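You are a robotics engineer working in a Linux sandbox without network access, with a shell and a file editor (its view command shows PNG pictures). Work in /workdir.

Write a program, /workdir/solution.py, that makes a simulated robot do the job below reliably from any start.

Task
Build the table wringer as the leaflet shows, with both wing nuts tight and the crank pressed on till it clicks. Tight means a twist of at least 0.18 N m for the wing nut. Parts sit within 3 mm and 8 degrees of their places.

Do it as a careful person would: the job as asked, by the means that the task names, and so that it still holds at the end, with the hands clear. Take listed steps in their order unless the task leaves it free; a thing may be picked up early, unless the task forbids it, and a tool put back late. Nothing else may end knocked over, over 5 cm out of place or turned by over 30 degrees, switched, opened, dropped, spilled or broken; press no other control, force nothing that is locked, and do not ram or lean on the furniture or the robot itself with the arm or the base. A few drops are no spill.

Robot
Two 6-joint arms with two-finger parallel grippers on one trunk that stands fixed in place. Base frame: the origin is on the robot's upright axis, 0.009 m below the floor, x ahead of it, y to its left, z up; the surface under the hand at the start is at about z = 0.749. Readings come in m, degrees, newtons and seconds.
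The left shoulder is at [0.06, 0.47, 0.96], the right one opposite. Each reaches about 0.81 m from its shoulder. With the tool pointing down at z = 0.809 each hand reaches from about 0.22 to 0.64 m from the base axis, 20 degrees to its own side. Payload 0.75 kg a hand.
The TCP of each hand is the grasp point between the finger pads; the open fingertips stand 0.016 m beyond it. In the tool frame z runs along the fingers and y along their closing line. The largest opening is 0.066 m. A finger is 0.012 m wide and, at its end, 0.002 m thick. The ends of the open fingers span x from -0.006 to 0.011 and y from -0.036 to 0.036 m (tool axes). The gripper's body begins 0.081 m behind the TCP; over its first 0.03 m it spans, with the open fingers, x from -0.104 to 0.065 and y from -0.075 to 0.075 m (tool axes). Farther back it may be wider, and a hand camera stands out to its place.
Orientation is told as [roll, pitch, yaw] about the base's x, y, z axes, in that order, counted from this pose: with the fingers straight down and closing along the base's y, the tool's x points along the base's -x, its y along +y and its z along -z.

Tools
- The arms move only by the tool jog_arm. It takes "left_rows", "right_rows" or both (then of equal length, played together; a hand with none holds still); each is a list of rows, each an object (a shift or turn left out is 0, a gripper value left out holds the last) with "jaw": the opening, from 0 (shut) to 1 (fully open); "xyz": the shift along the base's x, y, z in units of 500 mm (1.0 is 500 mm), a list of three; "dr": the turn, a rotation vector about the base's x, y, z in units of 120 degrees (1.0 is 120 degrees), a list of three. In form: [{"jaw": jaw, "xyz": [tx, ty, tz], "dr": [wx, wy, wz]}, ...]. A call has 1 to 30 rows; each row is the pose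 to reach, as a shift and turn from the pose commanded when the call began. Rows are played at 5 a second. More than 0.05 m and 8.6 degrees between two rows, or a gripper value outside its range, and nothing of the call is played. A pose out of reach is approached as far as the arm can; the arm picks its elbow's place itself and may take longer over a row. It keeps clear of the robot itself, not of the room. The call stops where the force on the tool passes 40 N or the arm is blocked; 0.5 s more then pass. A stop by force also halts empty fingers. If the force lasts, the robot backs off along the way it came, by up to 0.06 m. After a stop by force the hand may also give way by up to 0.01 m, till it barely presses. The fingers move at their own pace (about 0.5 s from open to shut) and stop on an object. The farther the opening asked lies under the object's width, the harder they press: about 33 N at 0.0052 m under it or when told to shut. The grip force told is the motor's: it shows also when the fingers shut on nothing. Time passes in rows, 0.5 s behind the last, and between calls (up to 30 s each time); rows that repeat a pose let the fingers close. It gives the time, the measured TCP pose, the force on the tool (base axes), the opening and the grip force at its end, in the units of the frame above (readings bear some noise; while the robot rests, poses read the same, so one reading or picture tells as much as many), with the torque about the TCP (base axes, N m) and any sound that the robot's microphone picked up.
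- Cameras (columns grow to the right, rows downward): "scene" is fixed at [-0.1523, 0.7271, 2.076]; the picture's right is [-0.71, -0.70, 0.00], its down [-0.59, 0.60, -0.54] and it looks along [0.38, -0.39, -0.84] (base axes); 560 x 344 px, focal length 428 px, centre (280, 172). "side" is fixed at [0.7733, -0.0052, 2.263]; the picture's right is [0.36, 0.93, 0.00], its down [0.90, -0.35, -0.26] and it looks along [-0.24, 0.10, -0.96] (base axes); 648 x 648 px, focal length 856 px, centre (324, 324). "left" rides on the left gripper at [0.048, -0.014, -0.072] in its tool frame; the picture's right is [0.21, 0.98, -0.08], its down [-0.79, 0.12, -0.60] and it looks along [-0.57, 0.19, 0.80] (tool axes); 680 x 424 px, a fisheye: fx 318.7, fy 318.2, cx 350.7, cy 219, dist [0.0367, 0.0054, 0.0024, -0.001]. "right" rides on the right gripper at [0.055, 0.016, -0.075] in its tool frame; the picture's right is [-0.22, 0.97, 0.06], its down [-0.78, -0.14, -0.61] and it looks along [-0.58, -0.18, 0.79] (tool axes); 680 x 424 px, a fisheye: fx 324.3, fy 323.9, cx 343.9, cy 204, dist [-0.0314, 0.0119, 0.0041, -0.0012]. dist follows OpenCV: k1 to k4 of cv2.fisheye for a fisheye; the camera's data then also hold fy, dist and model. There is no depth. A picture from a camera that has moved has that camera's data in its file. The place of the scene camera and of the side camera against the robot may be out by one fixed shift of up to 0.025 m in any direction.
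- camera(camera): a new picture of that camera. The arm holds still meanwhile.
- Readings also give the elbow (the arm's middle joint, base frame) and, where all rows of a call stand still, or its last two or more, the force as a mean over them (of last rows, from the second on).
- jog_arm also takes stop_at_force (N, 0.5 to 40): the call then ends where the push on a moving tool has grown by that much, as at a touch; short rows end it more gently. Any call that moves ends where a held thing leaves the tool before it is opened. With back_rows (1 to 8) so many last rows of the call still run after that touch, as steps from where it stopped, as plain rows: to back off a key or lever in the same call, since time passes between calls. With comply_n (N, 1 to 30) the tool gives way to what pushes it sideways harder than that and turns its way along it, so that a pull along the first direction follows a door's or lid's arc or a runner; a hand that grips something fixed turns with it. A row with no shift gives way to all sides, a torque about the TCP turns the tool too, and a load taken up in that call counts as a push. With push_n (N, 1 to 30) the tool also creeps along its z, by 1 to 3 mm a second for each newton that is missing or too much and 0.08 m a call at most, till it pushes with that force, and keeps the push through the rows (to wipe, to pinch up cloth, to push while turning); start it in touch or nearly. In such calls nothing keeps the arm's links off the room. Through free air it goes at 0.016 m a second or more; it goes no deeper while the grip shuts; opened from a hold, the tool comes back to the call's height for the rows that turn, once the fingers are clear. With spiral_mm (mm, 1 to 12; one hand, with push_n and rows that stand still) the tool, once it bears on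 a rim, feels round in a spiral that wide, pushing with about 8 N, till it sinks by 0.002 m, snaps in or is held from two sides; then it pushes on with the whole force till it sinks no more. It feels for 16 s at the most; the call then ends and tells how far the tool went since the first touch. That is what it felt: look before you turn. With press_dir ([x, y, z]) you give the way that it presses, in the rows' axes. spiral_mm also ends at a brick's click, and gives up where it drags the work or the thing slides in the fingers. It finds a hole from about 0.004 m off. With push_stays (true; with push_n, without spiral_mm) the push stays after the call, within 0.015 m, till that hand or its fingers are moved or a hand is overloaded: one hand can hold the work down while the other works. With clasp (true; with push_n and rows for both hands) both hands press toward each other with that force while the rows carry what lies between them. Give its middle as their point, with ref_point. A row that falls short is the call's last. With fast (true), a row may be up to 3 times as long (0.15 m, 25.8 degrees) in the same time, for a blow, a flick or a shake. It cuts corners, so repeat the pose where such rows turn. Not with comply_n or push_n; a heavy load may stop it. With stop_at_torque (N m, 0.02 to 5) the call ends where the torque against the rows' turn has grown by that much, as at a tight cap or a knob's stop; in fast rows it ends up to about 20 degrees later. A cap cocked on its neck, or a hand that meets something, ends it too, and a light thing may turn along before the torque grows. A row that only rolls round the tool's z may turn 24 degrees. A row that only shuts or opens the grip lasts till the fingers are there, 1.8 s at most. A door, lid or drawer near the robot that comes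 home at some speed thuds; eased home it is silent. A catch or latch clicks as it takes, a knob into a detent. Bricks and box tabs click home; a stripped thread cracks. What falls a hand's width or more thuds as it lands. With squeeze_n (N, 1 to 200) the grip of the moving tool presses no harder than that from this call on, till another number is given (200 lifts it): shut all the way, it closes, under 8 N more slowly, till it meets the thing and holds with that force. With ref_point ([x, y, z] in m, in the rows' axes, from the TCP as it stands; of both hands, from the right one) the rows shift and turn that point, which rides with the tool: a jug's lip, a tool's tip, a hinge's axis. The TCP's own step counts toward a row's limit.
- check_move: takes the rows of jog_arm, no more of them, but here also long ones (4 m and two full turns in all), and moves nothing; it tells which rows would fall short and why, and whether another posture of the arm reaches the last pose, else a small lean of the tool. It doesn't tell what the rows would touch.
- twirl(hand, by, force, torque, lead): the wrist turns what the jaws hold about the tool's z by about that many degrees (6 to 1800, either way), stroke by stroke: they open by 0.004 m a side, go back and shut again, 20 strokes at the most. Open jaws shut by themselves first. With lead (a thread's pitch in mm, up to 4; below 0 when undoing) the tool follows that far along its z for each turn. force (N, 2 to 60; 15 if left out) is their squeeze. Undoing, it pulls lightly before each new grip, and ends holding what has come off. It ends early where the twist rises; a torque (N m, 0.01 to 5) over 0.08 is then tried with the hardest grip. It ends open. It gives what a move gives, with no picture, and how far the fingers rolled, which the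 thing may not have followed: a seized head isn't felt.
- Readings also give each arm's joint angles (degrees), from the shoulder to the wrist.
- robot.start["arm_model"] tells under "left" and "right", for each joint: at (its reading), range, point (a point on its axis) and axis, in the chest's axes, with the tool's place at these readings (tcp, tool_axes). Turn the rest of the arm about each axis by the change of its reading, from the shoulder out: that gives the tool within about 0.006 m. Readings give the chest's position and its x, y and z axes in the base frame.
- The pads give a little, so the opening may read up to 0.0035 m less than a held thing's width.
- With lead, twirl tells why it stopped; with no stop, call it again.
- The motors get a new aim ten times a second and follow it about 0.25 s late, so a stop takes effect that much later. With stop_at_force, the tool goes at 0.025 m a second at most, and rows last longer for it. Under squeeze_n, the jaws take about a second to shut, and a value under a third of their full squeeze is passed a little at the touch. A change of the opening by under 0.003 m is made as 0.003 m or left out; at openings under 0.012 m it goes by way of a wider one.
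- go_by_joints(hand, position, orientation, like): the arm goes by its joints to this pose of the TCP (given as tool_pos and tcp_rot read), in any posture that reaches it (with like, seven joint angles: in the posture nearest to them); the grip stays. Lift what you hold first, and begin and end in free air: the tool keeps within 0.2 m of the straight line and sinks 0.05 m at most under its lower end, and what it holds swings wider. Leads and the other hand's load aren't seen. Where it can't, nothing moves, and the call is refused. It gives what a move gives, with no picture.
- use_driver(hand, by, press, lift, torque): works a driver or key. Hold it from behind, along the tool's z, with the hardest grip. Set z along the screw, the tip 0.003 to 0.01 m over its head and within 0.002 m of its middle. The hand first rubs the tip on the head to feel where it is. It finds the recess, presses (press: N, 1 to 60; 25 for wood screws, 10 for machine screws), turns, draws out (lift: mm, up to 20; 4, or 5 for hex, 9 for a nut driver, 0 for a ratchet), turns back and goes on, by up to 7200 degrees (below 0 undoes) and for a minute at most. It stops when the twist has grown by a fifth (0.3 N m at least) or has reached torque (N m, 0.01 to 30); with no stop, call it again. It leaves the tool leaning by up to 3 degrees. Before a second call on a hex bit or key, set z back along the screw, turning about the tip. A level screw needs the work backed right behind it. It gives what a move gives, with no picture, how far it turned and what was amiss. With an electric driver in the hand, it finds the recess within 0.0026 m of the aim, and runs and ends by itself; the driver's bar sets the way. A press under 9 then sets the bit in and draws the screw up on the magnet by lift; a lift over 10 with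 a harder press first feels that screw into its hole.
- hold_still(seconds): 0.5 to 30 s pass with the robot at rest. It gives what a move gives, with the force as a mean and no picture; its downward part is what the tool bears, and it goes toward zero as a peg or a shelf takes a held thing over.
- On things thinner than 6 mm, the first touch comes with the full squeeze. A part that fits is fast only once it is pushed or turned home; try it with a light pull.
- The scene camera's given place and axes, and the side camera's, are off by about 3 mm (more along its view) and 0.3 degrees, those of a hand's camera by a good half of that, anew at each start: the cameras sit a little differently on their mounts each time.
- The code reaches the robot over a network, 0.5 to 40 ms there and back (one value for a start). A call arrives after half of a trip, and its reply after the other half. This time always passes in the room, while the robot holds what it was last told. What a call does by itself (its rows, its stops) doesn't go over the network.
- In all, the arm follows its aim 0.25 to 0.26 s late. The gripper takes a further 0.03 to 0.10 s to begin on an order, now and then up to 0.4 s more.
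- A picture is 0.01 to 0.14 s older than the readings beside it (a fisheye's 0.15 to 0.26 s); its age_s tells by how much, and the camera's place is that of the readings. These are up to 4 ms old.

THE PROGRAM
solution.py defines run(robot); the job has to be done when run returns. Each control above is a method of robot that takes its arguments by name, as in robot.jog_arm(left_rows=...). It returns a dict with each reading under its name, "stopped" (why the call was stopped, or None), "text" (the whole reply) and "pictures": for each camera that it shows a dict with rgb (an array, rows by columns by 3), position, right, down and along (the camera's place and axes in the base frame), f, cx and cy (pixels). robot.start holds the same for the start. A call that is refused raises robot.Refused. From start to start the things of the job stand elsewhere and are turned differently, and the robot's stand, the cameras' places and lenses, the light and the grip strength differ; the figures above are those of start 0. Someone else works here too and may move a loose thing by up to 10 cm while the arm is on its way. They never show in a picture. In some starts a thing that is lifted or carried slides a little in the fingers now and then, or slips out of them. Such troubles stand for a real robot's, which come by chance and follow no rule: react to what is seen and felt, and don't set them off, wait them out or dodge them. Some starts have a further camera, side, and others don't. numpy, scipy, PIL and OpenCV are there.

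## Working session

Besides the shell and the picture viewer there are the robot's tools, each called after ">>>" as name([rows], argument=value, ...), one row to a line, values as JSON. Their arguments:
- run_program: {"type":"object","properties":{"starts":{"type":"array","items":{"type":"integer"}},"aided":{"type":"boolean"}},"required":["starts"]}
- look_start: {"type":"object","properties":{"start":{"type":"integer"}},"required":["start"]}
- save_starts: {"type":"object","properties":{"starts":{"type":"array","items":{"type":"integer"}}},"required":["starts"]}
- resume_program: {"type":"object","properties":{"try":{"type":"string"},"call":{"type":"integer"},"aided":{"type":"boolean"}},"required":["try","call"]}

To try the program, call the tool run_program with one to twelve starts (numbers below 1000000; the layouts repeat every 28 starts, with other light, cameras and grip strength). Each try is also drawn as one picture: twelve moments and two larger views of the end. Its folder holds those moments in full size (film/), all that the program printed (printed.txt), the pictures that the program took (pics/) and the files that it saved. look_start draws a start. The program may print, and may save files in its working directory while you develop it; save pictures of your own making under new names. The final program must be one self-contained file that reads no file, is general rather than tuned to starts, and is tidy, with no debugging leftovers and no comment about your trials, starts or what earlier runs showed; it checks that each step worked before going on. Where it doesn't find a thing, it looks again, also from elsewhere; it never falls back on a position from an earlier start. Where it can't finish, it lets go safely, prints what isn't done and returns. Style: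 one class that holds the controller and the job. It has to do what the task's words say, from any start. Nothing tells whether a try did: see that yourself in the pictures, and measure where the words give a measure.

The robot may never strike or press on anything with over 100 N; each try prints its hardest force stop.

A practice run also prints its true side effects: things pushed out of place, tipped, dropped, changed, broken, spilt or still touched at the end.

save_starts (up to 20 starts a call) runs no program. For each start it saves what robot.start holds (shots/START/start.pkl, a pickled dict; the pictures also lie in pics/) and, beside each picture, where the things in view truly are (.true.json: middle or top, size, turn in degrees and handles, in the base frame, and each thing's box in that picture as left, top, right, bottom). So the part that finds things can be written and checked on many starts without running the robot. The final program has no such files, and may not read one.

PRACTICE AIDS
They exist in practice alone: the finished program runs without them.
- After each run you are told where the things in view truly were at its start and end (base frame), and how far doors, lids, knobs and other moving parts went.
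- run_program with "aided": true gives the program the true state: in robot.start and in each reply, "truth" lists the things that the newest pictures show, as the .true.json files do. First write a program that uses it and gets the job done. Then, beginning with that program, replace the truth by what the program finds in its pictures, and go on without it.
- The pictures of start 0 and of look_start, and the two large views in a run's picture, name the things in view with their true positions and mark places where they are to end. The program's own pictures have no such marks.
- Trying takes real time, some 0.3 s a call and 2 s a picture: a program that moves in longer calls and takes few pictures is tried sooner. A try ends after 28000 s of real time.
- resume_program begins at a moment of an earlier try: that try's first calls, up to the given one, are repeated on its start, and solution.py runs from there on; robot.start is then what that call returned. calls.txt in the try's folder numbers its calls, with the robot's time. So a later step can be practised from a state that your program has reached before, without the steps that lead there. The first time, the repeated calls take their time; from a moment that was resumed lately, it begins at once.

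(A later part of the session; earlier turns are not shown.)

```bash
cd /workdir && cat src/g_move.py src/j_handle.py
```

```text
# ---------------------------------------------------------------- the controller and the job

# Poses high over the table: azimuth, radius, tilt and roll, as for the left hand.
OUTLOOKS = [(22, 0.44, 5, 0), (10, 0.22, -15, -25), (-15, 0.24, -15, 0), (-55, 0.36, -12, 25),
            (-50, 0.49, 10, 0), (-25, 0.5, 12, -20), (-5, 0.42, -10, 0)]
PARKED = (5, 0.24, -5, 0)
SIDESTEPS = MM * np.array([(0, 0), (0, 0), (1, 0), (-1, 0), (0, 1), (0, -1), (2, 0), (-2, 0)])
# The pan's way into its pocket: along it, towards the gripped side and up, how far it is tipped,
# and the newtons with which it is pushed along and aside.
PAN_PATH = [(-9, -5, 15, 1, 0, 0), (-9, -5, 6, 1, 0, 0), (-9, 2, 6, 1, 0, 1), (3, 2, 6, 1, 2.3, 0.7),
            (2, 1.5, -2, 0, 2, 0.5), (0, 0, -1, 0, 0, 0)]
SEAT_SLACK = {"pan": (7, 4, 3, 2, 1.5, 2), "crank": (4, 1.5, 1.5, 7, 4, 3)}
MOST_LEAD = 0.056   # with its command farther ahead than this, an arm counts as blocked
SNUG, TIGHT, PITCH = 0.13, 0.42, 1 * MM   # twists in N m: a nut begins to bear, and is surely tight
SPOT_CORNERS = np.array([(x, y, 0.003) for x in (-0.012, 0.012) for y in (-0.012, 0.012)])


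class Setback(Exception):
    """A step did not work out."""


class WringerJob:
    def __init__(self, robot):
        self.robot = robot
        self.arms = {name: Record(name=name, bias=np.zeros(11), lens_shift=SAME, tint=None,
                                  sag=np.zeros(6), load=None, command=None) for name in HANDS}
        for hand, arm in self.arms.items():
            arm.mount = inv(read_tool(robot.start, hand)) @ camera_of(robot.start["pictures"][hand])[1]
        self.table, self.scale, self.busy, self.snapped = 0.74, 1.0, None, False
        self.sightings, self.things, self.swept = [], [], []
        self.note(robot.start)

    # ------------------------------------------------------------ moving

    def note(self, reply):
        self.reply = reply
        self.snapped |= any(sound in str(reply.get("heard")) for sound in ("snap", "click"))
        for arm in self.arms.values():
            arm.joints = postures(arm.name, read_tool(reply, arm.name))
            arm.tool = biased(arm.name, arm.bias, arm.joints)
            arm.width = reply[arm.name + "_width"]
        return reply

    def learn_sag(self, arm, travel):
        """Learns how far the joints rest from their command, friction aside."""
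        lag = arm.joints - postures(arm.name, arm.command)
        shown = np.where(np.abs(travel) > 0.13, lag + np.sign(travel) * PLAY,
                         np.clip(arm.sag, lag - PLAY, lag + PLAY))
        arm.sag = arm.sag + (0.85 if norm(travel) > 10 else 0.6) * (shown - arm.sag)
        arm.aim = arm.joints

    def reset_command(self, arm, joints):
        """Goes to a posture by an absolute order, after which the commanded pose is known."""
        pose = forward(arm.name, joints)
        turn = Rotation.from_matrix((pose @ DOWN)[:3, :3]).as_euler("xyz", degrees=True)
        side = -OUTWARD[arm.name]
        like = np.insert(joints * [side, 1, 1, side, 1, side], 2, 0)
        self.note(self.robot.go_by_joints(hand=arm.name, position=pose[:3, 3].tolist(),
                                          orientation=turn.tolist(), like=like.tolist()))
        arm.command, arm.aim, arm.sag, arm.in_step = pose, arm.joints, arm.joints - joints, True

    def follow(self, arm, path, opening=None, free=True, **options):
        """Plays postures as rows, leading each joint by its sag and friction.

        free tells that the move ends without touching anything. Gives why it stopped, if it did.
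        """
        orders, mark, before = [], arm.aim, arm.joints
        lead = np.clip(postures(arm.name, arm.command) + arm.sag - arm.aim, -PLAY, PLAY) * 0.7
        for joints in path:
            going = np.abs(joints - mark) > 0.05
            before = np.where(going & ((joints - mark) * lead < 0), mark, before)
            lead = np.where(going, np.sign(joints - mark) * PLAY, lead)
            mark = np.where(going, joints, mark)
            orders.append(forward(arm.name, joints - arm.sag + lead))
        jaw = {} if opening is None else {"jaw": float(np.clip(opening / OPEN, 0, 1))}
        for first in range(0, len(orders), 30):
            poses = [arm.command, *orders[first:first + 30]]
            strides = norm(np.reshape([gap(b, a) for a, b in zip(poses, poses[1:])], (-1, 2, 3)))
            fast = {"fast": True} if (strides > (0.049, 0.148)).any() else {}
            rows = [{"xyz": (step[:3] / 0.5).tolist(), "dr": (np.degrees(step[3:]) / 120).tolist(),
                     **jaw} for step in (gap(pose, arm.command) for pose in poses[1:])]
            self.note(self.robot.jog_arm(**{arm.name + "_rows": rows}, **fast, **options))
            arm.command, arm.aim = poses[-1], path[-1]
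            if self.reply["stopped"]:
                self.lose_step(arm)
                return self.reply["stopped"]
        if free:
            self.learn_sag(arm, arm.joints - before)
        return None

    def lose_step(self, arm):
        """After a stop the robot commands the pose that it has reached."""
        arm.command, arm.aim, arm.in_step = forward(arm.name, arm.joints - arm.sag), arm.joints, False

    def line(self, arm, *poses, pace=0.03, **options):
        """Moves the tool straight from pose to pose."""
        rows = [arm.aim]
        for pose in poses:
            start = biased(arm.name, arm.bias, rows[-1])
            step = gap(pose, start)
            path = solve(arm, np.array([moved(start, t * step) for t in np.linspace(0, 1, 25)]))
            if leeway(path).min() < min(-4, leeway(path[0])):
                raise Setback("it is out of reach")
            rows.extend(paced(arm.name, path, pace))
        return self.follow(arm, rows[1:], **options)

    def settle(self, arm, pose, within=1.0, tries=3):
        """Corrects the tool until it is within some millimetres of a pose, sideways above all."""
        for _ in range(tries):
            error = gap(pose, arm.tool)
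            if norm(error[3:]) < np.radians(0.7 * within):
                error[3:] = 0
            if norm(error * [1, 1, 0.35, 0.03, 0.03, 0.03]) < within * MM:
                return
            goal = solve(arm, moved(arm.tool, error))
            self.follow(arm, paced(arm.name, np.linspace(arm.aim, goal, 3), 0.015))

    def push(self, arm, tools, forces, rows=3):
        """Takes the tool through poses, leading the soft joints so that the fingertips exert forces."""
        path = [arm.aim]
        for joints, force in zip(solve(arm, np.reshape(tools, (-1, 4, 4))), np.reshape(forces, (-1, 3))):
            levers = levers_of(arm.name, joints)
            led = joints + np.degrees(levers @ force / STIFFNESS)
            most = np.degrees(MOST_LEAD / max(norm(levers[0]), 0.49))
            led[0] = np.clip(led[0], arm.joints[0] - most, arm.joints[0] + most)
            path.extend(np.linspace(path[-1], led, 1 + rows + int(np.abs(led - path[-1]).max() / 2))[1:])
        return self.follow(arm, path[1:], free=False)

    def take_turn(self, arm):
        """Only one arm at a time leaves its parking place."""
        if self.busy is not None and self.busy is not arm:
            self.go_aloft(self.busy, PARKED)
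        self.busy = arm

    def travel(self, arm, pose, opening=None):
        """Moves the tool to a pose by a route that keeps it and its load clear of everything."""
        self.take_turn(arm)
        goal = solve(arm, pose)
        if leeway(goal) < -4:
            raise Setback("it is out of reach")
        carried = finger_points(max(arm.width, opening or 0))
        if arm.load:
            carried = np.vstack([carried, apply(arm.hold, sketch(arm.load.kind.form))])
        route = safest_route(arm, goal, carried, self.ground(arm.load))
        if self.follow(arm, paced(arm.name, route, 0.04 if arm.load else 0.06), opening):
            raise Setback("the arm was stopped on its way")
        if not arm.in_step:
            self.reset_command(arm, postures(arm.name, arm.command))

    def go_aloft(self, arm, outlook):
        azimuth, radius, tilt, roll = outlook
        side = OUTWARD[arm.name]
        pose = polar(arm.name, side * azimuth, radius, 1.08, tilt, side * roll)
        if arm.command is None:
            self.reset_command(arm, solve(arm, pose))
        else:
            self.travel(arm, pose, OPEN)
        self.busy = None if outlook is PARKED else arm

    # ------------------------------------------------------------ handling

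    def set_jaws(self, arm, opening, squeeze=200):
        rows = [{"jaw": float(np.clip(opening / OPEN, 0, 1))}] * (2 if squeeze == 200 else 5)
        self.note(self.robot.jog_arm(**{arm.name + "_rows": rows}, squeeze_n=squeeze))
        if self.reply["stopped"]:
            self.lose_step(arm)

    def withdraw(self, arm, back=0.0, up=0.0):
        """Draws the tool back along itself and up, as far as the arm reaches."""
        goal = raised(arm, solve(arm, arm.tool @ shift(z=-back)), up or 1e-6)
        self.follow(arm, paced(arm.name, np.linspace(arm.aim, goal, 9), 0.02))

    def grasp(self, leg, thing):
        arm, grip, planned = leg.arm, leg.twin @ leg.grip.pose, thing.pose
        wide = min(leg.grip.opening + 0.02, OPEN) if thing.kind.small else OPEN
        self.travel(arm, thing.pose @ grip @ shift(z=-0.07), wide)
        self.see_lying(self.look(arm), thing, True)
        if norm(gap(thing.pose @ grip, planned @ grip) / [0.02, 0.02, 0.02, 0.3, 0.3, 0.3]) > 1:
            raise Setback("it has moved")
        self.line(arm, thing.pose @ grip @ shift(z=-0.032), pace=0.02, opening=leg.grip.opening)
        self.see_lying(self.look(arm), thing, False)
        self.settle(arm, thing.pose @ grip @ shift(z=-0.032), 3, 1)
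        if self.line(arm, thing.pose @ grip, pace=0.015, free=False):
            raise Setback("the fingers ran into something")
        error = gap(thing.pose @ grip, arm.tool)[:3]
        if norm(error * [1, 1, 0.7]) > 1.3 * MM:
            self.line(arm, shift(*np.clip(0.8 * error, -2 * MM, 2 * MM)) @ thing.pose @ grip, free=False)
        self.trace("grasp", None, thing, gap(arm.tool, thing.pose @ grip))
        self.set_jaws(arm, 0, 20 if thing.kind.name == "buffer" else 200)
        arm.load, arm.grip = thing, leg.grip
        aside = (inv(arm.tool) @ thing.pose @ grip)[:3, 3] * [1, 0, 1]
        arm.hold = shift(*aside) @ inv(leg.grip.pose)

    def check_load(self, arm):
        """Makes sure that the part is still held, and gives the view that shows how."""
        self.trace("width", None, arm.load, [arm.width - arm.grip.width, 0, 0, 0, 0, 0])
        if not -0.008 < arm.width - arm.grip.width < 0.005:
            raise Setback("it is not held as it should be")
        view = self.look(arm)
        self.see_load(arm, view)
        return view

    def release(self, arm):
        self.set_jaws(arm, max(arm.grip.opening, arm.width + 0.008))
        arm.load = None
        self.withdraw(arm, back=0.04)

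    def put_down(self, arm, pose, settled, checked=True):
        self.travel(arm, shift(z=0.025) @ pose @ inv(arm.hold))
        if checked:
            self.check_load(arm)
        self.settle(arm, shift(z=0.012) @ pose @ inv(arm.hold), 2, 1)
        self.line(arm, shift(z=-0.002) @ pose @ inv(arm.hold), pace=0.008, free=False)
        if gap(arm.tool @ arm.hold, pose)[2] > 0.002:
            self.line(arm, shift(z=-0.005) @ pose @ inv(arm.hold), free=False)
        self.trace("down", None, arm.load, gap(arm.tool @ arm.hold, pose))
        arm.load.pose, arm.load.grudges = settled, 0
        self.release(arm)

    def set_aside(self, arm):
        """Puts the load down at a handy place, however it is held."""
        thing = arm.load
        stops, ground = self.stops_for(thing, 4), self.ground(thing)
        poses = stops.poses[:, None] @ thing.kind.twins
        places = poses[..., :2, 3]
        costs = (effort(arm, shift(z=0.003) @ poses @ inv(arm.hold), arm.width + 0.01, ground) + stops.costs[:, None]
                 + 5 * norm(places - arm.tool[:2, 3]) + 30 * np.maximum(norm(places - SHOULDER[arm.name][:2]) - 0.48, 0)
                 + 4 * (1 - poses[..., 2, :3] @ (arm.tool @ arm.hold)[2, :3]))
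        if np.isinf(costs.min(initial=np.inf)):
            raise Setback("there is no room to put it down")
        i, j = np.unravel_index(costs.argmin(), costs.shape)
        self.put_down(arm, poses[i, j], stops.poses[stops.settles[i]], False)

    def let_down(self, arm):
        """Lowers the load onto whatever lies below it, and lets go."""
        thing = arm.load
        thing.pose = arm.tool @ arm.hold
        room = headroom(self.ground(thing), apply(thing.pose, sketch(thing.kind.form)))[0]
        with suppress(Setback):
            self.line(arm, shift(z=-max(room, MM)) @ arm.tool, pace=0.008, free=False)
        self.lose(thing)
        self.release(arm)

    def recover(self):
        """Frees the working hand after a setback: a part that is still held is put down."""
        arm = self.busy
        for rid_of in (self.set_aside, self.set_aside, self.let_down) if arm else ():
            with suppress(Setback, self.robot.Refused):
                if arm.load and self.note(self.robot.hold_still(seconds=0.5)) and arm.width < 1.2 * MM:
                    self.write_off(arm)
                if arm.load:
                    return rid_of(arm)
                self.set_jaws(arm, arm.width + 0.008)
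                return self.withdraw(arm, back=0.04)

    def write_off(self, arm):
        """The load has left the fingers; a nut may have stayed on its stud."""
        thing, arm.load = arm.load, None
        thing.pose = arm.tool @ arm.hold
        stud = self.frame.pose @ shift(*np.array([thing.end * CHEEK, STUD, STUD_TOP - 1]) * self.scale * MM)
        if thing.kind.name == "wing nut" and norm((thing.pose - stud)[:2, 3]) < 0.006:
            thing.pose, thing.placed = stud, True
        else:
            self.lose(thing)

    def line_up(self, arm, place):
        """Brings the load to a place given in the frame's axes; gives the frame's pose as seen."""
        kind = arm.load.kind
        weights = (0.35, 1.5, 1.5) if kind.name == "crank" else (1, 1, 0.35)
        for last in (False, False, True):
            base = self.see_frame(self.check_load(arm))
            error = misfit(kind.name, inv(base) @ arm.tool @ arm.hold, place)
            self.trace("lineup", None, arm.load, error)
            if last or norm(error * [*weights, 0.04, 0.04, kind.form.radius + 0.02]) < 2.5 * MM:
                return base
            self.settle(arm, base @ place @ inv(arm.hold), 0.7 if kind.name == "crank" else 1.5, 2)

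    def lower(self, arm, base, seat, *heights, pace=0.006):
        """Lowers the load to some heights over its seat; tells by how much it fell short."""
        self.line(arm, *(base @ shift(z=z) @ seat @ inv(arm.hold) for z in heights), pace=pace, free=False)
        error = gap(inv(base) @ arm.tool @ arm.hold, shift(z=heights[-1]) @ seat)
        self.trace("lower %.0f" % (heights[-1] * 1e3), None, arm.load, error)
        return error[2]

    def insert(self, arm, seat):
        """Lowers the load into the frame, trying a little to each side if it lands on top."""
        thing = arm.load
        lined_up, entry, let_go = np.array(STAGES[thing.kind.name]) * self.scale * MM
        self.travel(arm, self.frame.pose @ shift(z=lined_up + 0.012) @ seat @ inv(arm.hold))
        for aside in SIDESTEPS:
            aim = shift(*aside) @ seat
            base = self.line_up(arm, shift(z=lined_up) @ aim)
            if (self.lower(arm, base, aim, entry + 0.003, max(entry - 0.009, let_go)) < 0.005
                    and self.lower(arm, base, seat, let_go - 0.001, pace=0.012) < 0.006):
                return self.leave_at(arm, self.frame.pose @ seat)
            self.line(arm, base @ shift(z=lined_up) @ seat @ inv(arm.hold), pace=0.015)
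        raise Setback("it does not go in")

    def slip_pan_in(self, arm, seat):
        """Dips a corner of the pan into its pocket, slides it against the rim and levels the pan."""
        side = np.sign((seat @ inv(arm.hold))[1, 3])
        self.travel(arm, self.frame.pose @ shift(z=0.03) @ seat @ inv(arm.hold))
        base = self.line_up(arm, shift(z=0.018) @ seat)
        for x, y, z, tip, along, aside in PAN_PATH:
            pose = base @ shift(x * MM, side * y * MM, z * MM) @ rx(-4 * side * tip) @ ry(1.7 * tip) @ seat
            self.push(arm, pose @ inv(arm.hold), base[:3, :2] @ [along, side * aside], 4)
            self.trace("panpath", None, arm.load, gap(inv(base) @ arm.tool @ arm.hold, seat))
        self.leave_at(arm, self.frame.pose @ seat)

    def leave_at(self, arm, pose):
        arm.load.pose, arm.load.placed = pose, True
        self.release(arm)

    def seat_error(self, thing):
        """How far a part is seen to lie from its seat, in the frame's axes."""
        kind, base, others = thing.kind, self.frame.pose, self.bodies(thing)
        seat, turns = seat_of(kind.name, thing.end, self.scale), turns_at_seat(kind.name)
        ends = 0 if kind.small or kind.name == "crank" else 0.1
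        slack = SEAT_SLACK.get(kind.name, (2.5 if kind.small else 4, 1.5, 2.5, 1.5, 1.5, 1.5))
        views, telling, finds = [], [], []

        def about(pose):
            return expect(kind.form, pose, slack, base, pose[:3, 3])

        for end in 2 * SIDES:
            spot = apply(base @ seat, [end * ends, 0, kind.form.centre[2]])
            view = self.inspect(spot, 0.14 if kind.small else 0.17, [thing], views, ["left"])
            view.pose = base @ inv(self.see_frame(view)) @ view.pose
            views.append(view)
            found = max((track(view, about(pose), others, 300 + 900 // len(turns))
                         for pose in thing.pose @ turns), key=lambda found: found.score)
            self.trace("seated", view, thing, found)
            if found.score > 0.2 and found.count > 30 and found.weakest > 0.1:
                telling, finds = [*telling, view], [*finds, found]
                found = max((fit(telling, about(found.pose), others) for found in finds),
                            key=lambda found: found.score + found.weakest)
                pose = nearest_twin(kind, found.pose, base @ seat)
                error = misfit(kind.name, inv(base) @ pose, seat)
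                self.trace("SEAT", None, thing, error)
                if len(finds) > 1 or not ends and sits(kind, error):
                    thing.pose = pose
                    return error
        self.lose(thing)
        raise Setback("it is not seen at its seat")

    def slide_roller(self, roller, by):
        """Lifts a roller a little and moves it along its axis."""
        seats, efforts = self.seatings(roller, self.frame.pose)
        a, g, t = np.unravel_index(efforts.argmin(), efforts.shape)
        leg = Record(arm=self.arms[HANDS[a]], grip=roller.kind.grips[g], twin=roller.kind.twins[t])
        self.grasp(leg, roller)
        arm, start = leg.arm, leg.arm.tool
        along = shift(*self.frame.pose[:3, 0] * by)
        self.line(arm, shift(z=0.008) @ start, shift(z=0.008) @ along @ start, pace=0.006)
        self.settle(arm, shift(z=0.004) @ along @ start, 1, 3)
        self.line(arm, shift(z=-0.002) @ along @ start, pace=0.006, free=False)
        roller.pose = along @ roller.pose
        self.release(arm)

    def advance(self, thing, leg):
        """Carries a part over one leg of its way."""
        self.trace("leg", None, thing, leg)
        arm = leg.arm
        thing.grudges = thing.grudges + np.array([[[1.5 * (arm is other and leg.grip is grip)] for grip in thing.kind.grips]
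                                                  for other in self.arms.values()])
        self.grasp(leg, thing)
        if not leg.lifts:
            self.line(arm, leg.stop @ inv(arm.hold), pace=0.012, free=False)
            thing.pose = level(arm.tool @ arm.hold, self.table)
            return self.release(arm)
        gripped = arm.joints
        self.withdraw(arm, up=0.045)
        if arm.joints[1] - arm.aim[1] > 3 and payload(gripped) < 1.5 * thing.kind.weight:
            thing.kind.weight = max(1.1 * thing.kind.weight, payload(gripped))
            self.follow(arm, np.linspace(arm.aim, gripped, 5), free=False)
            self.release(arm)
            raise Setback("it is too heavy at that reach")
        if leg.grip.width is None:
            return self.set_aside(arm)
        self.check_load(arm)
        if leg.stop is not None:
            return self.put_down(arm, leg.stop, leg.settled)
        seats, efforts = self.seatings(thing, self.frame.pose)
        ways_in = {"pan": self.slip_pan_in, "wing nut": self.start_nut, "crank": self.slip_crank_on}
        ways_in.get(thing.kind.name, self.insert)(arm, seats[efforts[leg.choice].argmin()])

    def pull_frame(self, pull):
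        """Takes the frame by a post and slides it along, swaying it where it is hard to move."""
        arm, frame = self.arms["left"], self.frame
        grips = rz(90 - 90 * pull.end) @ np.array([grip.pose for grip in frame.kind.grips])
        opening, poses = frame.kind.grips[0].opening, np.array([frame.pose, *pull.poses[3::3]])
        costs = (effort(arm, poses[:, None] @ grips, opening, self.ground(frame), 0).max(0)
                 + np.minimum(effort(arm, frame.pose @ grips, OPEN, self.ground(), 0.06), 20))
        grip = grips[costs.argmin()]
        self.travel(arm, frame.pose @ grip @ shift(z=-0.1), opening + 0.01)
        seen = self.see_frame(self.look(arm), 5, 2)
        self.line(arm, seen @ grip @ shift(z=-0.08), pace=0.02)
        if self.line(arm, seen @ grip, pace=0.025):
            raise Setback("the fingers ran into something")
        self.settle(arm, seen @ grip, 2, 1)
        self.set_jaws(arm, 0)
        grip = inv(level(seen, self.table)) @ arm.tool
        post = (grip @ TIP)[:3, 3]
        start, goal = apply(seen, post)[:2], apply(pull.poses[-1], post)[:2]
        way, frame.pose = unit(goal - start), level(seen, self.table)
        force, sway, stops = 7 * way, 0.0, 0
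        for step in range(12 + int(norm(goal - start) / 0.005)):
            here = apply(frame.pose, post)[:2]
            left = (goal - here) @ way
            if left < 0.005 or stops > 5:
                break
            target = goal - way * max(left - 0.025, 0)
            tool = towed(frame.pose, post, target[None], self.scale, 1)[0, 0] @ grip
            levers, outward = levers_of(arm.name, solve(arm, tool)), unit(here - SHOULDER[arm.name][:2])
            lift = np.clip(payload(arm.joints) - 0.7, 0, 9.5 * self.scale ** 3)
            stopped = bool(self.push(arm, tool, [*(force + SIDES[step % 2] * sway * outward), lift]))
            frame.pose = level(arm.tool @ inv(grip), self.table)
            frame.pose[:2, 3] += (arm.tool @ TIP)[:2, 3] - apply(frame.pose, post)[:2]
            lag = np.append(target - apply(frame.pose, post)[:2], 0)
            more = 0.7 * np.linalg.solve(levers.T / STIFFNESS @ levers, lag)[:2]
            self.trace("pull %.0f F%s sw%.0f l%.0f read%s" % (left * 1e3, force, sway, lift, self.reply["left_ft_force"]), None, frame, gap(arm.tool, tool))
            force += more * min(1, 6 / norm(more))
            force *= min(1, 26 / norm(force)) * (1 - 0.25 * stopped)
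            labouring = abs(arm.aim[0] - arm.joints[0]) > 4.5 and lag[:2] @ way > 0.6 * min(left, 0.025)
            sway, stops = np.clip(sway + (5 if labouring and not stopped else -4), 0, 26), stops + stopped
        self.follow(arm, np.linspace(arm.aim, solve(arm, frame.pose @ grip), 5)[1:], free=False)
        self.set_jaws(arm, opening + 0.015)
        self.withdraw(arm, back=0.1)
        frame.pose = level(self.see_frame(self.look(arm), 8, 3), self.table)

    def study_frame(self):
        """Looks at the frame from all round, to calibrate the left arm where it will work."""
        views, anchor = [], self.frame.pose.copy()
        for end in 3 * SIDES:
            spot = apply(anchor, np.array([end * CHEEK, 0, 130]) * self.scale * MM)
            views.append(self.inspect(spot, 0.2, [self.frame], views[-2::-2], ["left"]))
            self.sightings += self.sight(views[-1], self.see_frame(views[-1], 5, 2), anchor)
        self.recalibrate()
        return True
```

```bash
cd /workdir && cat src/h_look.py src/i_plan.py; grep -v "frame frame" runs/047_start0/out.txt | head -100 | cut -c1-170
```

```text
    # ------------------------------------------------------------ looking

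    def snap(self, arm):
        """Takes a picture once the arm is at rest; the camera's place tells where it has got to."""
        time.sleep(0.25)
        picture = self.robot.camera(camera=arm.name)["pictures"][arm.name]
        lens, camera = camera_of(picture)
        arm.joints = postures(arm.name, camera @ inv(arm.mount))
        arm.tool = biased(arm.name, arm.bias, arm.joints)
        return Record(hand=arm.name, lens=lens, joints=arm.joints, rgb=picture["rgb"], width=arm.width)

    def develop(self, view):
        arm = self.arms[view.hand]
        view.mount, view.blurred = arm.lens_shift @ arm.mount, {}
        view.pose = biased(arm.name, arm.bias, view.joints) @ view.mount
        view.light = blur((view.rgb / np.float32(255)) ** 2.2, 0.7)
        view.odds = paint_odds(view.rgb, arm.tint)
        view.clear = clear_field(view.lens, view.rgb.shape[:2], view.mount, view.width)
        return view

    def look(self, arm):
        return self.develop(self.snap(arm))

    def tune_camera(self, arm, views):
        """Learns a camera's colour cast, and its true place from the open fingers in its view."""
        arm.tint = table_tint([view.rgb for view in views])
        for view in views[:4]:
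            self.develop(view)
            view.pose, view.clear = view.mount, np.ones_like(view.clear)
        prior = expect(shape(finger_solids(views[0].width / MM), 1.0), SAME, (2, 2, 2, 0.1, 0.1, 0.1))
        arm.lens_shift = shift(*-fit(views[:4], prior, (), hunt(views[0], prior)).pose[:3, 3])

    def survey(self):
        """Views of the whole table from high up."""
        views = []
        for arm in self.arms.values():
            taken = []
            for outlook in OUTLOOKS:
                self.go_aloft(arm, outlook)
                taken.append(self.snap(arm))
            self.go_aloft(arm, PARKED)
            if arm.tint is None:
                self.tune_camera(arm, taken)
            views += map(self.develop, taken)
        return views

    def inspect(self, spot, distance=0.2, ignoring=(), away_from=(), hands=HANDS):
        """A view of a spot from about a distance, from elsewhere than the given views."""
        ground, blocking, options = self.ground(), self.bodies(*ignoring), []
        way, slope, roll, far = np.reshape(np.meshgrid(
            np.arange(0, 360, 30), (12, 32, 52), np.arange(0, 360, 45), (1, 1.35, 1.8)), (4, -1))
        cameras = shift(*spot) @ rz(way) @ ry(slope) @ shift(z=distance * far) @ DOWN @ rz(roll)
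        eyes = cameras[:, :3, 3]
        hidden = sum(cast_all([(form, shift(*-spot - aside) @ pose) for form, pose in blocking],
                              unit(eyes - spot))[0] < 1 for aside in SPOT_CORNERS)
        again = sum(np.exp(-8 * norm(unit(eyes - spot) - unit(view.pose[:3, 3] - spot)) ** 2)
                    for view in away_from)
        for arm in (self.arms[hand] for hand in hands):
            tools = cameras @ rx(-12) @ inv(arm.mount)
            clear = headroom(ground, apply_each(tools, finger_points(OPEN)))[:, 3] > 0.015
            cost = (effort(arm, tools, OPEN, ground, 0) + 4 * far + 2 * hidden + 6 * again + np.abs(slope - 25) / 20
                    + np.where(clear, norm(solve(arm, tools) - arm.joints) / 60, np.inf))
            options.append((cost.min() + 2 * (arm is not self.busy), arm, tools[cost.argmin()]))
        cost, arm, tool = min(options, key=lambda option: option[0])
        if np.isinf(cost):
            raise Setback("no camera can get to see it")
        self.travel(arm, tool, OPEN)
        return self.look(arm)

    def sight(self, view, pose, anchor, reaches=(6, 3, 2)):
        prior = expect(self.frame.kind.form, pose, (25, 25, 25, 4, 4, 4), view.pose, view.pose[:3, 3])
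        found = fit([view], prior, reaches=reaches)
        if found.score > 0.33 and found.count > 120:
            seen = inv(view.pose) @ found.pose
            seen[:3, 3] /= self.scale
            play = np.diag(np.repeat([MM, np.radians(0.2)], 3) ** 2)
            weights = np.linalg.inv(np.linalg.cholesky(np.linalg.inv(found.firmness) + play))
            return [Record(hand=view.hand, joints=view.joints, mount=view.mount, seen=seen,
                           weights=weights, anchor=anchor, pose=found.pose,
                           worth=found.score ** 3 * found.count)]
        return []

    def recalibrate(self, views=()):
        start = [*self.arms["left"].bias, *self.arms["right"].bias, self.table / MM, self.scale * 100]
        x, self.frame.pose, self.residuals = adjust(self.sightings, start)
        self.arms["left"].bias, self.arms["right"].bias = x[:22].reshape(2, 11)
        self.table, self.scale = x[22] * MM, x[23] / 100
        for view in views:
            view.pose = biased(view.hand, self.arms[view.hand].bias, view.joints) @ view.mount

    def find_frame(self, views):
        self.frame = Record(kind=make_kinds(1.0)["frame"])
        spots = grid(0.015, self.table).reshape(-1, 3)
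        rough = []
        for view in views:
            guess = sweep([view], self.frame.kind.form, np.eye(4), spots, range(0, 180, 10), 1)[0]
            if guess.score > 0.4:
                rough += self.sight(view, guess.pose, None, (25, 15, 10, 6, 3, 2))
        anchor = level(max(rough, key=lambda item: item.worth).pose, self.table)
        for item in rough:
            item.anchor = anchor
            if item.pose[:3, 0] @ anchor[:3, 0] < 0:
                item.seen, item.pose = item.seen @ rz(180), item.pose @ rz(180)
        self.sightings = [item for item in rough if norm(gap(item.pose, anchor) * [3, 3, 3, 1, 1, 1]) < 0.35]
        for _ in range(2):
            self.recalibrate(views)
            self.frame.kind = make_kinds(self.scale)["frame"]
            self.sightings = []
            for view in views:
                prior = expect(self.frame.kind.form, self.frame.pose, (4, 4, 4, 1.2, 1.2, 0.8), view.pose, view.pose[:3, 3])
                self.sightings += self.sight(view, stepped(prior, hunt(view, prior)), self.frame.pose)
        self.recalibrate(views)

    def bodies(self, *without):
        return [(thing.kind.form, thing.pose) for thing in self.things
                if thing.pose is not None and not any(thing is other for other in without)]

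    def named(self, name):
        return [thing for thing in self.things if thing.kind.name == name]

    def search_large(self, views, thing, lies=1):
        """The likeliest find of a large thing in the views."""
        kind = self.kinds[thing.kind.name]
        spots = grid(np.clip(kind.form.radius / 12, 0.005, 0.015), self.table)
        spots, yaws, sizes = spots[within(spots, self.plot, 0)], np.arange(0, kind.period, 5), [kind]
        for other in self.things:
            shared = {other.kind.name, kind.name} <= {"rest", "grey roller", "cream roller"}
            if other is not thing and other.pose is not None and not shared:
                spots = spots[berth(spots, corners_of(other)) > 0.012]
        rollers = [middle(other) for other in self.things
                   if "roller" in other.kind.name and other.pose is not None]
        if kind.name == "rest" and rollers:
            spots, yaws = spots[norm(spots - np.mean(rollers, 0)) < 0.07], np.arange(60, 121, 2)
        if kind.name == "cream roller" and rollers and thing.last_seen is None:
            spots = spots[norm(spots - rollers[0]) < 0.22]
        if kind.name == "leaflet":
            spots, yaws = spots[spots[:, 0] > self.plot[0, 3]], np.arange(-110, -69, 5)
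            sizes = [make_kinds(scale)["leaflet"] for scale in (0.92, 0.98, 1.04)]
        finds = [found for size in sizes for lie in size.lies[:lies]
                 for found in find_large(views, size, lie, spots, yaws, self.bodies(thing))]
        return sorted(finds, key=lambda found: -found.score)

    def search_small(self, views, lies=1):
        """Looks closely at the busiest spots in the views until no small part is missing."""
        small = [thing for thing in self.things if thing.kind.small and not thing.seated]
        kinds, close = [kind for kind in self.kinds.values() if kind.small], []
        if all(thing.pose is not None for thing in small):
            return
        spots = busy_spots(views, grid(0.005, self.table), self.plot, self.bodies())
        spots = list(spots[:4 + 2 * sum(thing.pose is None for thing in small)])
        while spots and any(thing.pose is None for thing in small):
            spot = spots.pop(0)
            if any(berth(spot, corners_of(t)) < 0.006 for t in small if t.pose is not None):
                continue
            showing = [view for view in close if norm(view.pose[:3, 3] - spot) < 0.27
                       and unhidden(view, spot + 2.5 * SPOT_CORNERS, self.bodies(*small))[1].all()]
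            view = showing[-1] if showing else self.inspect(spot)
            close.append(view)
            for found in identify(view, kinds, lies, spot, self.bodies())[:1]:
                same = [thing for thing in small if thing.kind is found.kind]
                away = [0 if t.pose is None else norm(middle(t) - middle(found)) for t in same]
                if found.score > 0.12 and min(away, default=1) < 0.13:
                    same[np.argmin(away)].pose = found.pose
                    same[np.argmin(away)].score = found.score

    def tell_ends(self, thing, views):
        """Settles which way round a long thing lies, looking at its ends if need be."""
        kind, others = thing.kind, self.bodies(thing)
        views = best_views(views, kind.form, thing.pose, others, 6)
        shown = sum((marks_shown(view, kind, thing.pose, others) for view in views), np.zeros((2, 2)))
        for end in (*SIDES, *SIDES, None):
            lead = np.subtract(*shown[0] / (shown[1] + 5))
            if end is None or shown[1].min() > 20 and abs(lead) > 0.2:
                break
            views.append(self.inspect(apply(thing.pose, [end * 0.14, 0, kind.marks.centre[2]]),
                                      ignoring=[thing], away_from=views[-2:]))
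            shown += marks_shown(views[-1], kind, thing.pose, others)
        thing.pose = thing.pose @ rz(180 * (lead < 0))

    def map_table(self):
        """Finds the frame, calibrates the arms on it, and finds the table and all else on it."""
        views = self.survey()
        self.find_frame(views)
        self.kinds = make_kinds(self.scale)
        self.capped_frame = shape(frame_solids() + bar_solids(POST_TOP), self.scale, 4)
        self.things = [self.frame] + [Record(kind=kind, pose=None, end=1, placed=False, seated=False, grudges=0, failures=0, last_seen=None)
                                      for kind in list(self.kinds.values())[1:] for _ in range(kind.count)]
        self.plot = find_table(views, self.frame.pose[:3, 3], self.table)
        for arm in self.arms.values():
            arm.tint = tint_within([view for view in views if view.hand == arm.name], self.plot)
        views = [self.develop(view) for view in views]
        for thing in self.things[1:]:
            for found in [] if thing.kind.small else self.search_large(views, thing)[:1]:
                if found.score > 0.65 or thing.kind.name not in STAGES:
                    thing.kind, thing.pose, thing.score = found.kind, found.pose, found.score
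                else:
                    self.confirm_large(views, thing)
        for drum in find_clutter(views, grid(0.01, self.table), self.plot, self.bodies()):
            if all(berth(middle(drum), apply(pose, form.corners)) > 0.04 for form, pose in self.bodies()):
                self.things.append(drum)
        for lies in (1, 2):
            self.search_small(views, lies)
        for thing in self.things:
            if thing.pose is not None and thing.kind.marks:
                self.tell_ends(thing, views)
        return True

    def confirm_large(self, views, thing):
        """Looks more closely at the places where the views may show a large thing."""
        for guess in self.search_large(views, thing, 2)[:4]:
            view = self.inspect(middle(guess), 0.2 + thing.kind.form.radius / 2)
            for found in self.search_large([view], thing, 2)[:1]:
                if found.score > 0.6:
                    thing.pose, thing.score = found.pose, found.score
                    return [view]
        return []

    def search_again(self, thing):
        """Looks for a lost part round its last place, and then all over the table."""
        views = []
        for wide in (False, False, True) if thing.last_seen is not None else (True,):
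            views = self.survey() if wide else [self.inspect(thing.last_seen, 0.32, away_from=views)]
            if thing.kind.small:
                self.search_small(views, 4)
            else:
                views += self.confirm_large(views, thing)
            if thing.pose is not None:
                if thing.kind.marks:
                    self.tell_ends(thing, views)
                return
        raise Setback("it is nowhere to be seen")

    def lose(self, thing):
        thing.last_seen, thing.pose = np.append(middle(thing)[:2], self.table), None
        thing.grudges, thing.placed = 0, False

    def see_lying(self, view, thing, afresh):
        """Updates where a part lies from a view close over it."""
        kind, others = thing.kind, self.bodies(thing)
        slack = ((4, 7) if kind.small else (7, 3)) if afresh else (2, 2)
        finds = [track(view, lying(kind, thing.pose, *slack), others, 600)]
        if afresh and kind.small:
            spot = np.append(middle(thing)[:2], self.table)
            for guess in identify(view, [kind], 4 if finds[0].score < 0.25 else 1, spot, others)[:1]:
                if norm(gap(nearest_twin(kind, guess.pose, finds[0].pose), finds[0].pose)) > 0.004:
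                    finds.append(fit([view], lying(kind, guess.pose, 2, 4), others))
        found = max(finds, key=lambda found: found.score)
        self.trace("lying", view, thing, found)
        if found.score < 0.15 or found.weakest < 0.08:
            self.lose(thing)
            raise Setback("it is not where it was")
        thing.pose = nearest_twin(kind, found.pose, thing.pose)

    def see_frame(self, view, millimetres=3, degrees=1):
        """Where the frame is for the arm that took a view, with that arm's small errors."""
        bar = [thing for thing in self.named("bar") if thing.seated]
        form = self.capped_frame if bar else self.frame.kind.form
        prior = expect(form, self.frame.pose, (millimetres, millimetres, 2, 0.5, 0.5, degrees))
        found = track(view, prior, self.bodies(self.frame, *bar), 300 if millimetres < 4 else 1500)
        self.trace("frame", view, self.frame, found)
        if found.score < 0.15 and found.count > 40:
            raise Setback("the frame is not where it was")
        return found.pose

    def see_load(self, arm, view):
        """Updates how a part sits in the fingers, where it may have slid."""
        thing, tips = arm.load, arm.tool @ TIP
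        slack = np.array([2.5, 0.5, 2.5, 4 if thing.kind.name in ("pan", "crank") else 1.2,
                          6 if thing.kind.small else 3, 1.5])
        slips = (-0.009, 0, 0.009)
        if thing.kind.name == "pan" and abs(arm.hold[0, 0]) > 0.7:   # its ends are out of view
            slack[0], slips = 0.3, (0,)
        finds = [track(view, expect(thing.kind.form, arm.tool @ shift(x) @ arm.hold, slack * more, tips, tips[:3, 3]),
                       self.bodies(thing), 800)
                 for x, more in ((0, 1), *((x, (1.3, 1, 2, 1, 1.5, 1)) for x in slips))]
        found = max(finds, key=lambda found: (found.score + found.weakest) * (1 + 0.25 * (found is finds[0])))
        self.trace("load", view, thing, found)
        if found.score < 0.13:
            raise Setback("it has slipped in the fingers")
        thing.pose, arm.hold = found.pose, inv(arm.tool) @ found.pose

    # ------------------------------------------------------------ planning

    def ground(self, *without, extra=()):
        return relief([*self.bodies(*without), *extra], self.table)

    def seatings(self, thing, frame_pose):
        """The poses in which a part may sit, and the efforts by arm, grip and pose."""
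        name = thing.kind.name
        lined_up, _, let_go = np.array(STAGES[name]) * self.scale * MM
        seats = seat_of(name, thing.end, self.scale) @ turns_at_seat(name)
        ground = self.ground(thing, self.frame, extra=[(self.frame.kind.form, frame_pose)])
        efforts = grip_efforts(self.arms.values(), thing.kind, frame_pose @ short_of(name, seats, let_go),
                               ground, 0.01 + (name != "crank") * (lined_up - let_go))
        efforts[:, [not grip.seats for grip in thing.kind.grips]] = np.inf
        return (seats[:, None] @ thing.kind.twins).reshape(-1, 4, 4), efforts.reshape(*efforts.shape[:2], -1)

    def next_leg(self, thing):
        """Plans a part's way to its seat, or out of the way of the frame if that is to move."""
        if thing.pose is None:
            self.search_again(thing)
        arms, ground, clearing = list(self.arms.values()), self.ground(thing), len(self.swept) > 0
        goal = self.swept[-1] if clearing else self.frame.pose
        final = self.seatings(thing, goal)[1].min(-1)
        if np.isinf(final.min()) and not clearing:
            raise Setback("no hand can reach its seat")
        thing.pose = shift(z=max(0, self.table - corners_of(thing)[:, 2].min())) @ thing.pose
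        tipped = thing.pose[2, :3] @ thing.kind.lies[0][2, :3] < 0.7
        try:
            return relay(arms, thing, self.stops_for(thing, 4 if tipped else 1),
                         np.minimum(final, 20) if clearing else final, ground,
                         self.ground(thing, extra=[(self.frame.kind.form, goal)]), clearing)
        except Setback:
            if thing.kind.name == "bar":
                return bar_slide(arms, thing, ground, self.plot)
            if thing.kind.small or thing.kind.name == "crank":
                return odd_pinch(arms, thing, ground)
            raise

    def stops_for(self, thing, lies):
        ahead = self.ground(thing, extra=[(self.frame.kind.form, pose) for pose in self.swept[::-2]])
        return free_stops(thing.kind, ahead, self.plot, lies)

    def next_pulls(self):
        loose = [thing for thing in self.things if thing.kind.name in STAGES]
        rollers = [thing for thing in loose if "roller" in thing.kind.name]
        fixed = self.ground(self.frame, *(thing for thing in loose if "roller" not in thing.kind.name))
        return plan_tow(self.arms["left"], self.frame, self.kinds, self.scale, fixed,
                        self.ground(self.frame), self.plot, np.array([middle(t) for t in rollers]))

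    def in_the_way(self):
        """The loose parts that the frame would meet or shut in, in the order to move them."""
        outer = self.frame.kind.form.corners[:8]
        rims, found = apply_each(np.array([self.frame.pose, *self.swept]), outer), []
        for thing in self.things:
            if thing.pose is None or thing.kind.name not in STAGES or "roller" in thing.kind.name:
                continue
            points = apply(thing.pose, sketch(thing.kind.form))
            gaps = [berth(points, rim).min() for rim in rims]
            if min(gaps) < min(0.01, gaps[0] - 0.003) or gaps[-1] < min(0.03, gaps[0] - 0.003):
                found.append(thing)
            elif gaps[-1] < min(0.07, gaps[0]) or not thing.kind.small:
                later = self.ground(thing, self.frame, extra=[(self.frame.kind.form, self.swept[-1])])
                if grip_efforts(self.arms.values(), thing.kind, thing.pose, later).min() > 7:
                    found.append(thing)
        return sorted(found, key=lambda thing: (not thing.kind.small, -thing.kind.form.radius))
 785 1167 resumed /workdir/runs/043_start0/ck_cran1_785.pkl
 785 1167 == checkpoint cran1 cpu 1
 785 1167 LEG crank right cost 9.8 at [ 590.7 -186.3  761.2] tilt 22 [ 354.3 -140.6  762.1]
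 788 1174   lying crank s35 w33 n79 [-3.7 -2.3  0.9  1.4  0.9  0.6] 
 790 1176   lying crank s37 w39 n69 [-0.5 -0.7 -1.1 -0.7  0.3  0.5] 
 793 1179   grasp crank [ 1.1  0.8  0.9  0.3 -0.3 -0.3] 
 796 1182   load crank s29 w19 n48 [-1.6  0.   1.8  1.1 -2.4 -0.1] dw -0.6
 798 1189   load crank s38 w19 n46 [-0.2  0.   0.2  0.3 -0.1  0.1] dw -0.6
 800 1192   down crank [ 1.2  0.5 -1.1  0.2 -0.2 -0.2] 
 802 1194 LEG crank left cost 3.9 at [ 307.6 -119.4  760.6] tilt 32 seat
 805 1202   lying crank s36 w29 n108 [ 6.8  4.  -0.6  4.  -1.6  0.9] 
 807 1203   lying crank s43 w39 n107 [-0.  -0.1 -1.3  5.4  0.6 -0.5] 
 809 1206   grasp crank [ 0.3  0.2  0.1 -0.1 -0.2 -0.1] 
 812 1209   load crank s41 w31 n93 [-1.9  0.1  0.9 -1.  -0.4 -0.1] dw -0.6
 815 1217   load crank s29 w25 n88 [ 0.3 -0.1 -0.4 -1.1  1.1 -0.4] dw -0.6
 815 1217   shaft shaft s0 w0 n0 [ 0.7 -0.6 -0.   0.   0.   0. ] 
 818 1221   load crank s32 w29 n90 [ 0.6  0.  -0.8 -0.8  0.2 -0.5] dw -0.6
 822 1226   near crank [23.9 -1.2  0.3 -0.1  0.3  0.2] 
 823 1228   feel 0.8 crank [21.9 -1.3  0.3 -0.2  0.1  0.2] 
 824 1231   feel 1.6 crank [20.9 -1.4  0.3 -0.3  0.3  0.6] 
 825 1235   feel 2.4 crank [20.9 -0.7 -0.2 -0.4  0.3  0.7] 
 826 1239   feel 3.2 crank [21.  -0.2 -0.  -0.4  0.4  0.7] 
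 827 1242   feel 4.0 crank [21.4  0.4  0.1 -0.4 -0.1  0.7] 
 828 1246   feel 4.8 crank [20.6  0.4 -1.  -0.5  0.1  0.9] 
 829 1250   felt crank [20.7  0.6 -0.7 -0.4 -0.1  0.7] 
 833 1254   load crank s33 w31 n88 [-0.4 -0.  -0.1  0.4 -4.4  1.1] dw -0.6
 833 1254   shaft shaft s0 w0 n0 [ 0.7 -0.6 -0.   0.   0.   0. ] 
 836 1258   load crank s35 w28 n90 [-0.4 -0.   0.4  0.9 -0.4  0.5] dw -0.6
 840 1263   near crank [23.9  0.4 -0.7  0.2  0.2 -0.2] 
 841 1264   feel 0.8 crank [20.5 -0.6 -0.8 -0.3  0.   0.1] 
 842 1268   feel 1.6 crank [19.9 -0.9  0.3 -0.6  0.3  0.8] 
 843 1272   feel 2.4 crank [20.6  0.6 -0.6 -0.6  0.3  0.5] 
 844 1276   feel 3.2 crank [20.6  2.8 -1.6 -0.2 -0.2  0.5] 
 845 1279   feel 4.0 crank [19.6  1.1 -0.7 -0.5  0.1  0.6] 
 846 1283   feel 4.8 crank [20.3  3.5 -0.8 -0.2 -0.1  0.4] 
 847 1287   felt crank [20.7  5.9 -1.2 -0.1  0.1  0.1] 
 851 1291   load crank s36 w30 n90 [-0.3 -0.   0.1  0.7 -7.2  0.6] dw -0.6
 851 1291   shaft shaft s9 w19 n11 [ 1.  -0.3 -0.1  0.   0.   0. ] 
 854 1295   load crank s36 w33 n94 [ 0.  -0.1 -0.3  0.6 -0.4  0.3] dw -0.6
 858 1299   near crank [23.9 -1.1  0.1 -0.2 -0.1 -0.1] 
 859 1301   feel 0.8 crank [18.8 -0.1  0.4 -0.2  0.3  0. ] 
 860 1304   feel 1.6 crank [18.6  0.2 -0.3 -0.3  0.2  0.1] 
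 861 1308   feel 2.4 crank [17.2 -1.  -0.1 -0.6  0.1  1. ] 
 862 1312   feel 3.2 crank [16.9 -0.8 -0.1 -0.5  0.3  0.8] 
 863 1316   feel 4.0 crank [16.6 -0.6  0.3 -0.8  0.   1. ] 
 864 1319   feel 4.8 crank [17.2 -0.5  0.2 -0.7  0.2  1. ] 
 865 1323   felt crank [16.4 -0.5  0.2 -1.2  0.4  1.1] 
 867 1326 SETBACK it does not go on
 871 1332   down crank [-0.5  0.9 -0.9 -0.1  0.3  0.3] 
 873 1335 LEG crank left cost 2.5 at [306.9 643.9 760.6] tilt 32 seat
 875 1337   lying crank s34 w30 n104 [-1.9 -0.5 -1.2  2.7 -2.  -0.6] 
 877 1339   lying crank s31 w28 n107 [ 0.3 -0.4 -0.6  2.8 -1.2 -0.1] 
 878 1340   grasp crank [-0.2  0.5  0.5  0.2 -0.  -0.3] 
 881 1343   load crank s44 w32 n89 [-0.5  0.1 -0.4 -2.8  2.2  0.8] dw -0.6
 883 1346   load crank s27 w26 n83 [ 0.8 -0.1 -1.1 -1.6  1.2 -0.7] dw -0.6
 883 1346   shaft shaft s0 w0 n0 [ 0.7 -0.6  0.   0.   0.   0. ] 
 886 1350   load crank s31 w24 n87 [-0.3 -0.1  0.3 -0.1 -0.5  0.1] dw -0.6
 890 1354   near crank [24.3 -0.3  0.5  0.1  0.2  0.2] 
 891 1356   feel 0.8 crank [22.2 -0.5 -0.2 -0.1  0.   0.3] 
 892 1360   feel 1.6 crank [20.8 -1.2  1.  -0.4  0.3  0.3] 
 893 1363   feel 2.4 crank [19.7 -0.5  1.8 -0.4  0.4  0.6] 
 894 1367   feel 3.2 crank [18.6 -1.   2.4 -0.3  0.3  1. ] 
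 895 1371   feel 1.6 crank [15.5 -1.1  2.8 -0.4  0.3  0.3] 
 896 1374   feel 1.6 crank [12.6 -1.4  3.  -0.4  0.3  0.1] 
 897 1378   feel 1.6 crank [10.2 -1.6  3.  -0.5  0.4  0.1] 
 898 1382   feel 2.4 crank [ 9.8 -1.7  3.1 -0.3  0.3  0.4] 
 899 1386   feel 1.6 crank [ 8.6 -1.6  3.  -0.1 -0.   0.3] 
 900 1389   feel 2.4 crank [ 8.  -1.9  3.  -0.3  0.1  0.4] 
 901 1393   feel 3.2 crank [ 7.7 -2.2  2.9 -0.3  0.1  0.6] 
 902 1397   feel 4.0 crank [ 7.4 -1.7  3.2 -0.3  0.3  0.8] 
 903 1400   feel 4.8 crank [ 7.2 -1.5  3.2 -0.6  0.3  0.7] 
 904 1404   feel 1.6 crank [ 6.  -1.4  3.2 -0.2  0.3  0.4] 
 905 1408   feel 2.4 crank [ 5.  -1.8  3.1 -0.2  0.3  0.4] 
 906 1412   feel 3.2 crank [ 4.9 -1.5  3.2 -0.3  0.1  0.7] 
 907 1415   feel 4.0 crank [ 4.5 -1.4  3.1 -0.5  0.4  0.6] 
 908 1419   felt crank [ 3.6 -1.1  3.  -0.2 -0.   0.3] 
 910 1422   TEXT heard: thud
 915 1428   seated crank s10 w8 n115 [ -3.7   6.4  -0.5  47.4 -53.1  -4.5] 
 917 1432   seated crank s12 w12 n106 [  0.3   0.7   0.1  30.2 -28.7  -5.7] 
 919 1437   seated crank s10 w11 n99 [  3.1  -1.6   0.2  34.2 -32.3  -8.1] 
 921 1440   seated crank s19 w19 n74 [  0.3   3.1  -0.1  56.4 -63.6  -6.9] 
 921 1440 SETBACK it is not seen at its seat
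 937 1462 LEG crank left cost 13.9 at [316.8 540.8 762.7] tilt 17 [186.9 755.6 762.1]
 939 1466   lying crank s41 w41 n132 [ 0.5  0.8 -0.1 -0.8  1.1  2.4] 
 941 1468   lying crank s41 w40 n134 [-0.5 -0.4 -0.7 -0.4  1.2 -0.1] 
 943 1470   grasp crank [ 2.2  2.   1.2  0.2 -0.6 -0. ] 
 946 1473   load crank s38 w36 n122 [ 0.3  0.2 -0.2 -3.4 -2.3  1.6] dw 0.0
 948 1477   load crank s45 w41 n128 [-0.2  0.1  0.2 -0.   0.2 -0. ] dw 0.0
 950 1480   down crank [-1.6 -0.6  1.2 -0.4  0.4 -0. ] 
 952 1483 LEG crank left cost 2.5 at [234.2 735.6 760.6] tilt 32 seat
 954 1487   lying crank s32 w31 n119 [-3.1 -2.9 -0.2  3.6 -2.   1.5] 
 956 1489   lying crank s29 w27 n121 [-0.5 -0.1 -0.5  0.8 -0.5 -0.3] 
 958 1491   grasp crank [-0.1  1.4  0.7  0.1 -0.1  0.2] 
 961 1494   load crank s34 w31 n105 [-0.8  0.2  0.7 -1.5  0.7  0.8] dw -0.6
 963 1501   load crank s34 w35 n103 [ 0.2 -0.1  0.   0.2  1.5 -0. ] dw -0.6
 963 1501   shaft shaft s5 w14 n9 [ 0.6 -0.7  0.  -0.  -0.  -0. ] 
 966 1505   load crank s34 w33 n104 [-0.1 -0.1 -0.   0.1  0.2 -0.1] dw -0.6
 970 1509   near crank [24.4 -0.   0.6  0.2  0.1  0. ] 
 971 1511   feel 0.8 crank [18.8 -0.1  0.6  0.1  0.1 -0. ] 
 972 1515   feel 1.6 crank [18.1 -0.5  0.8 -0.1  0.1  0.7] 
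```

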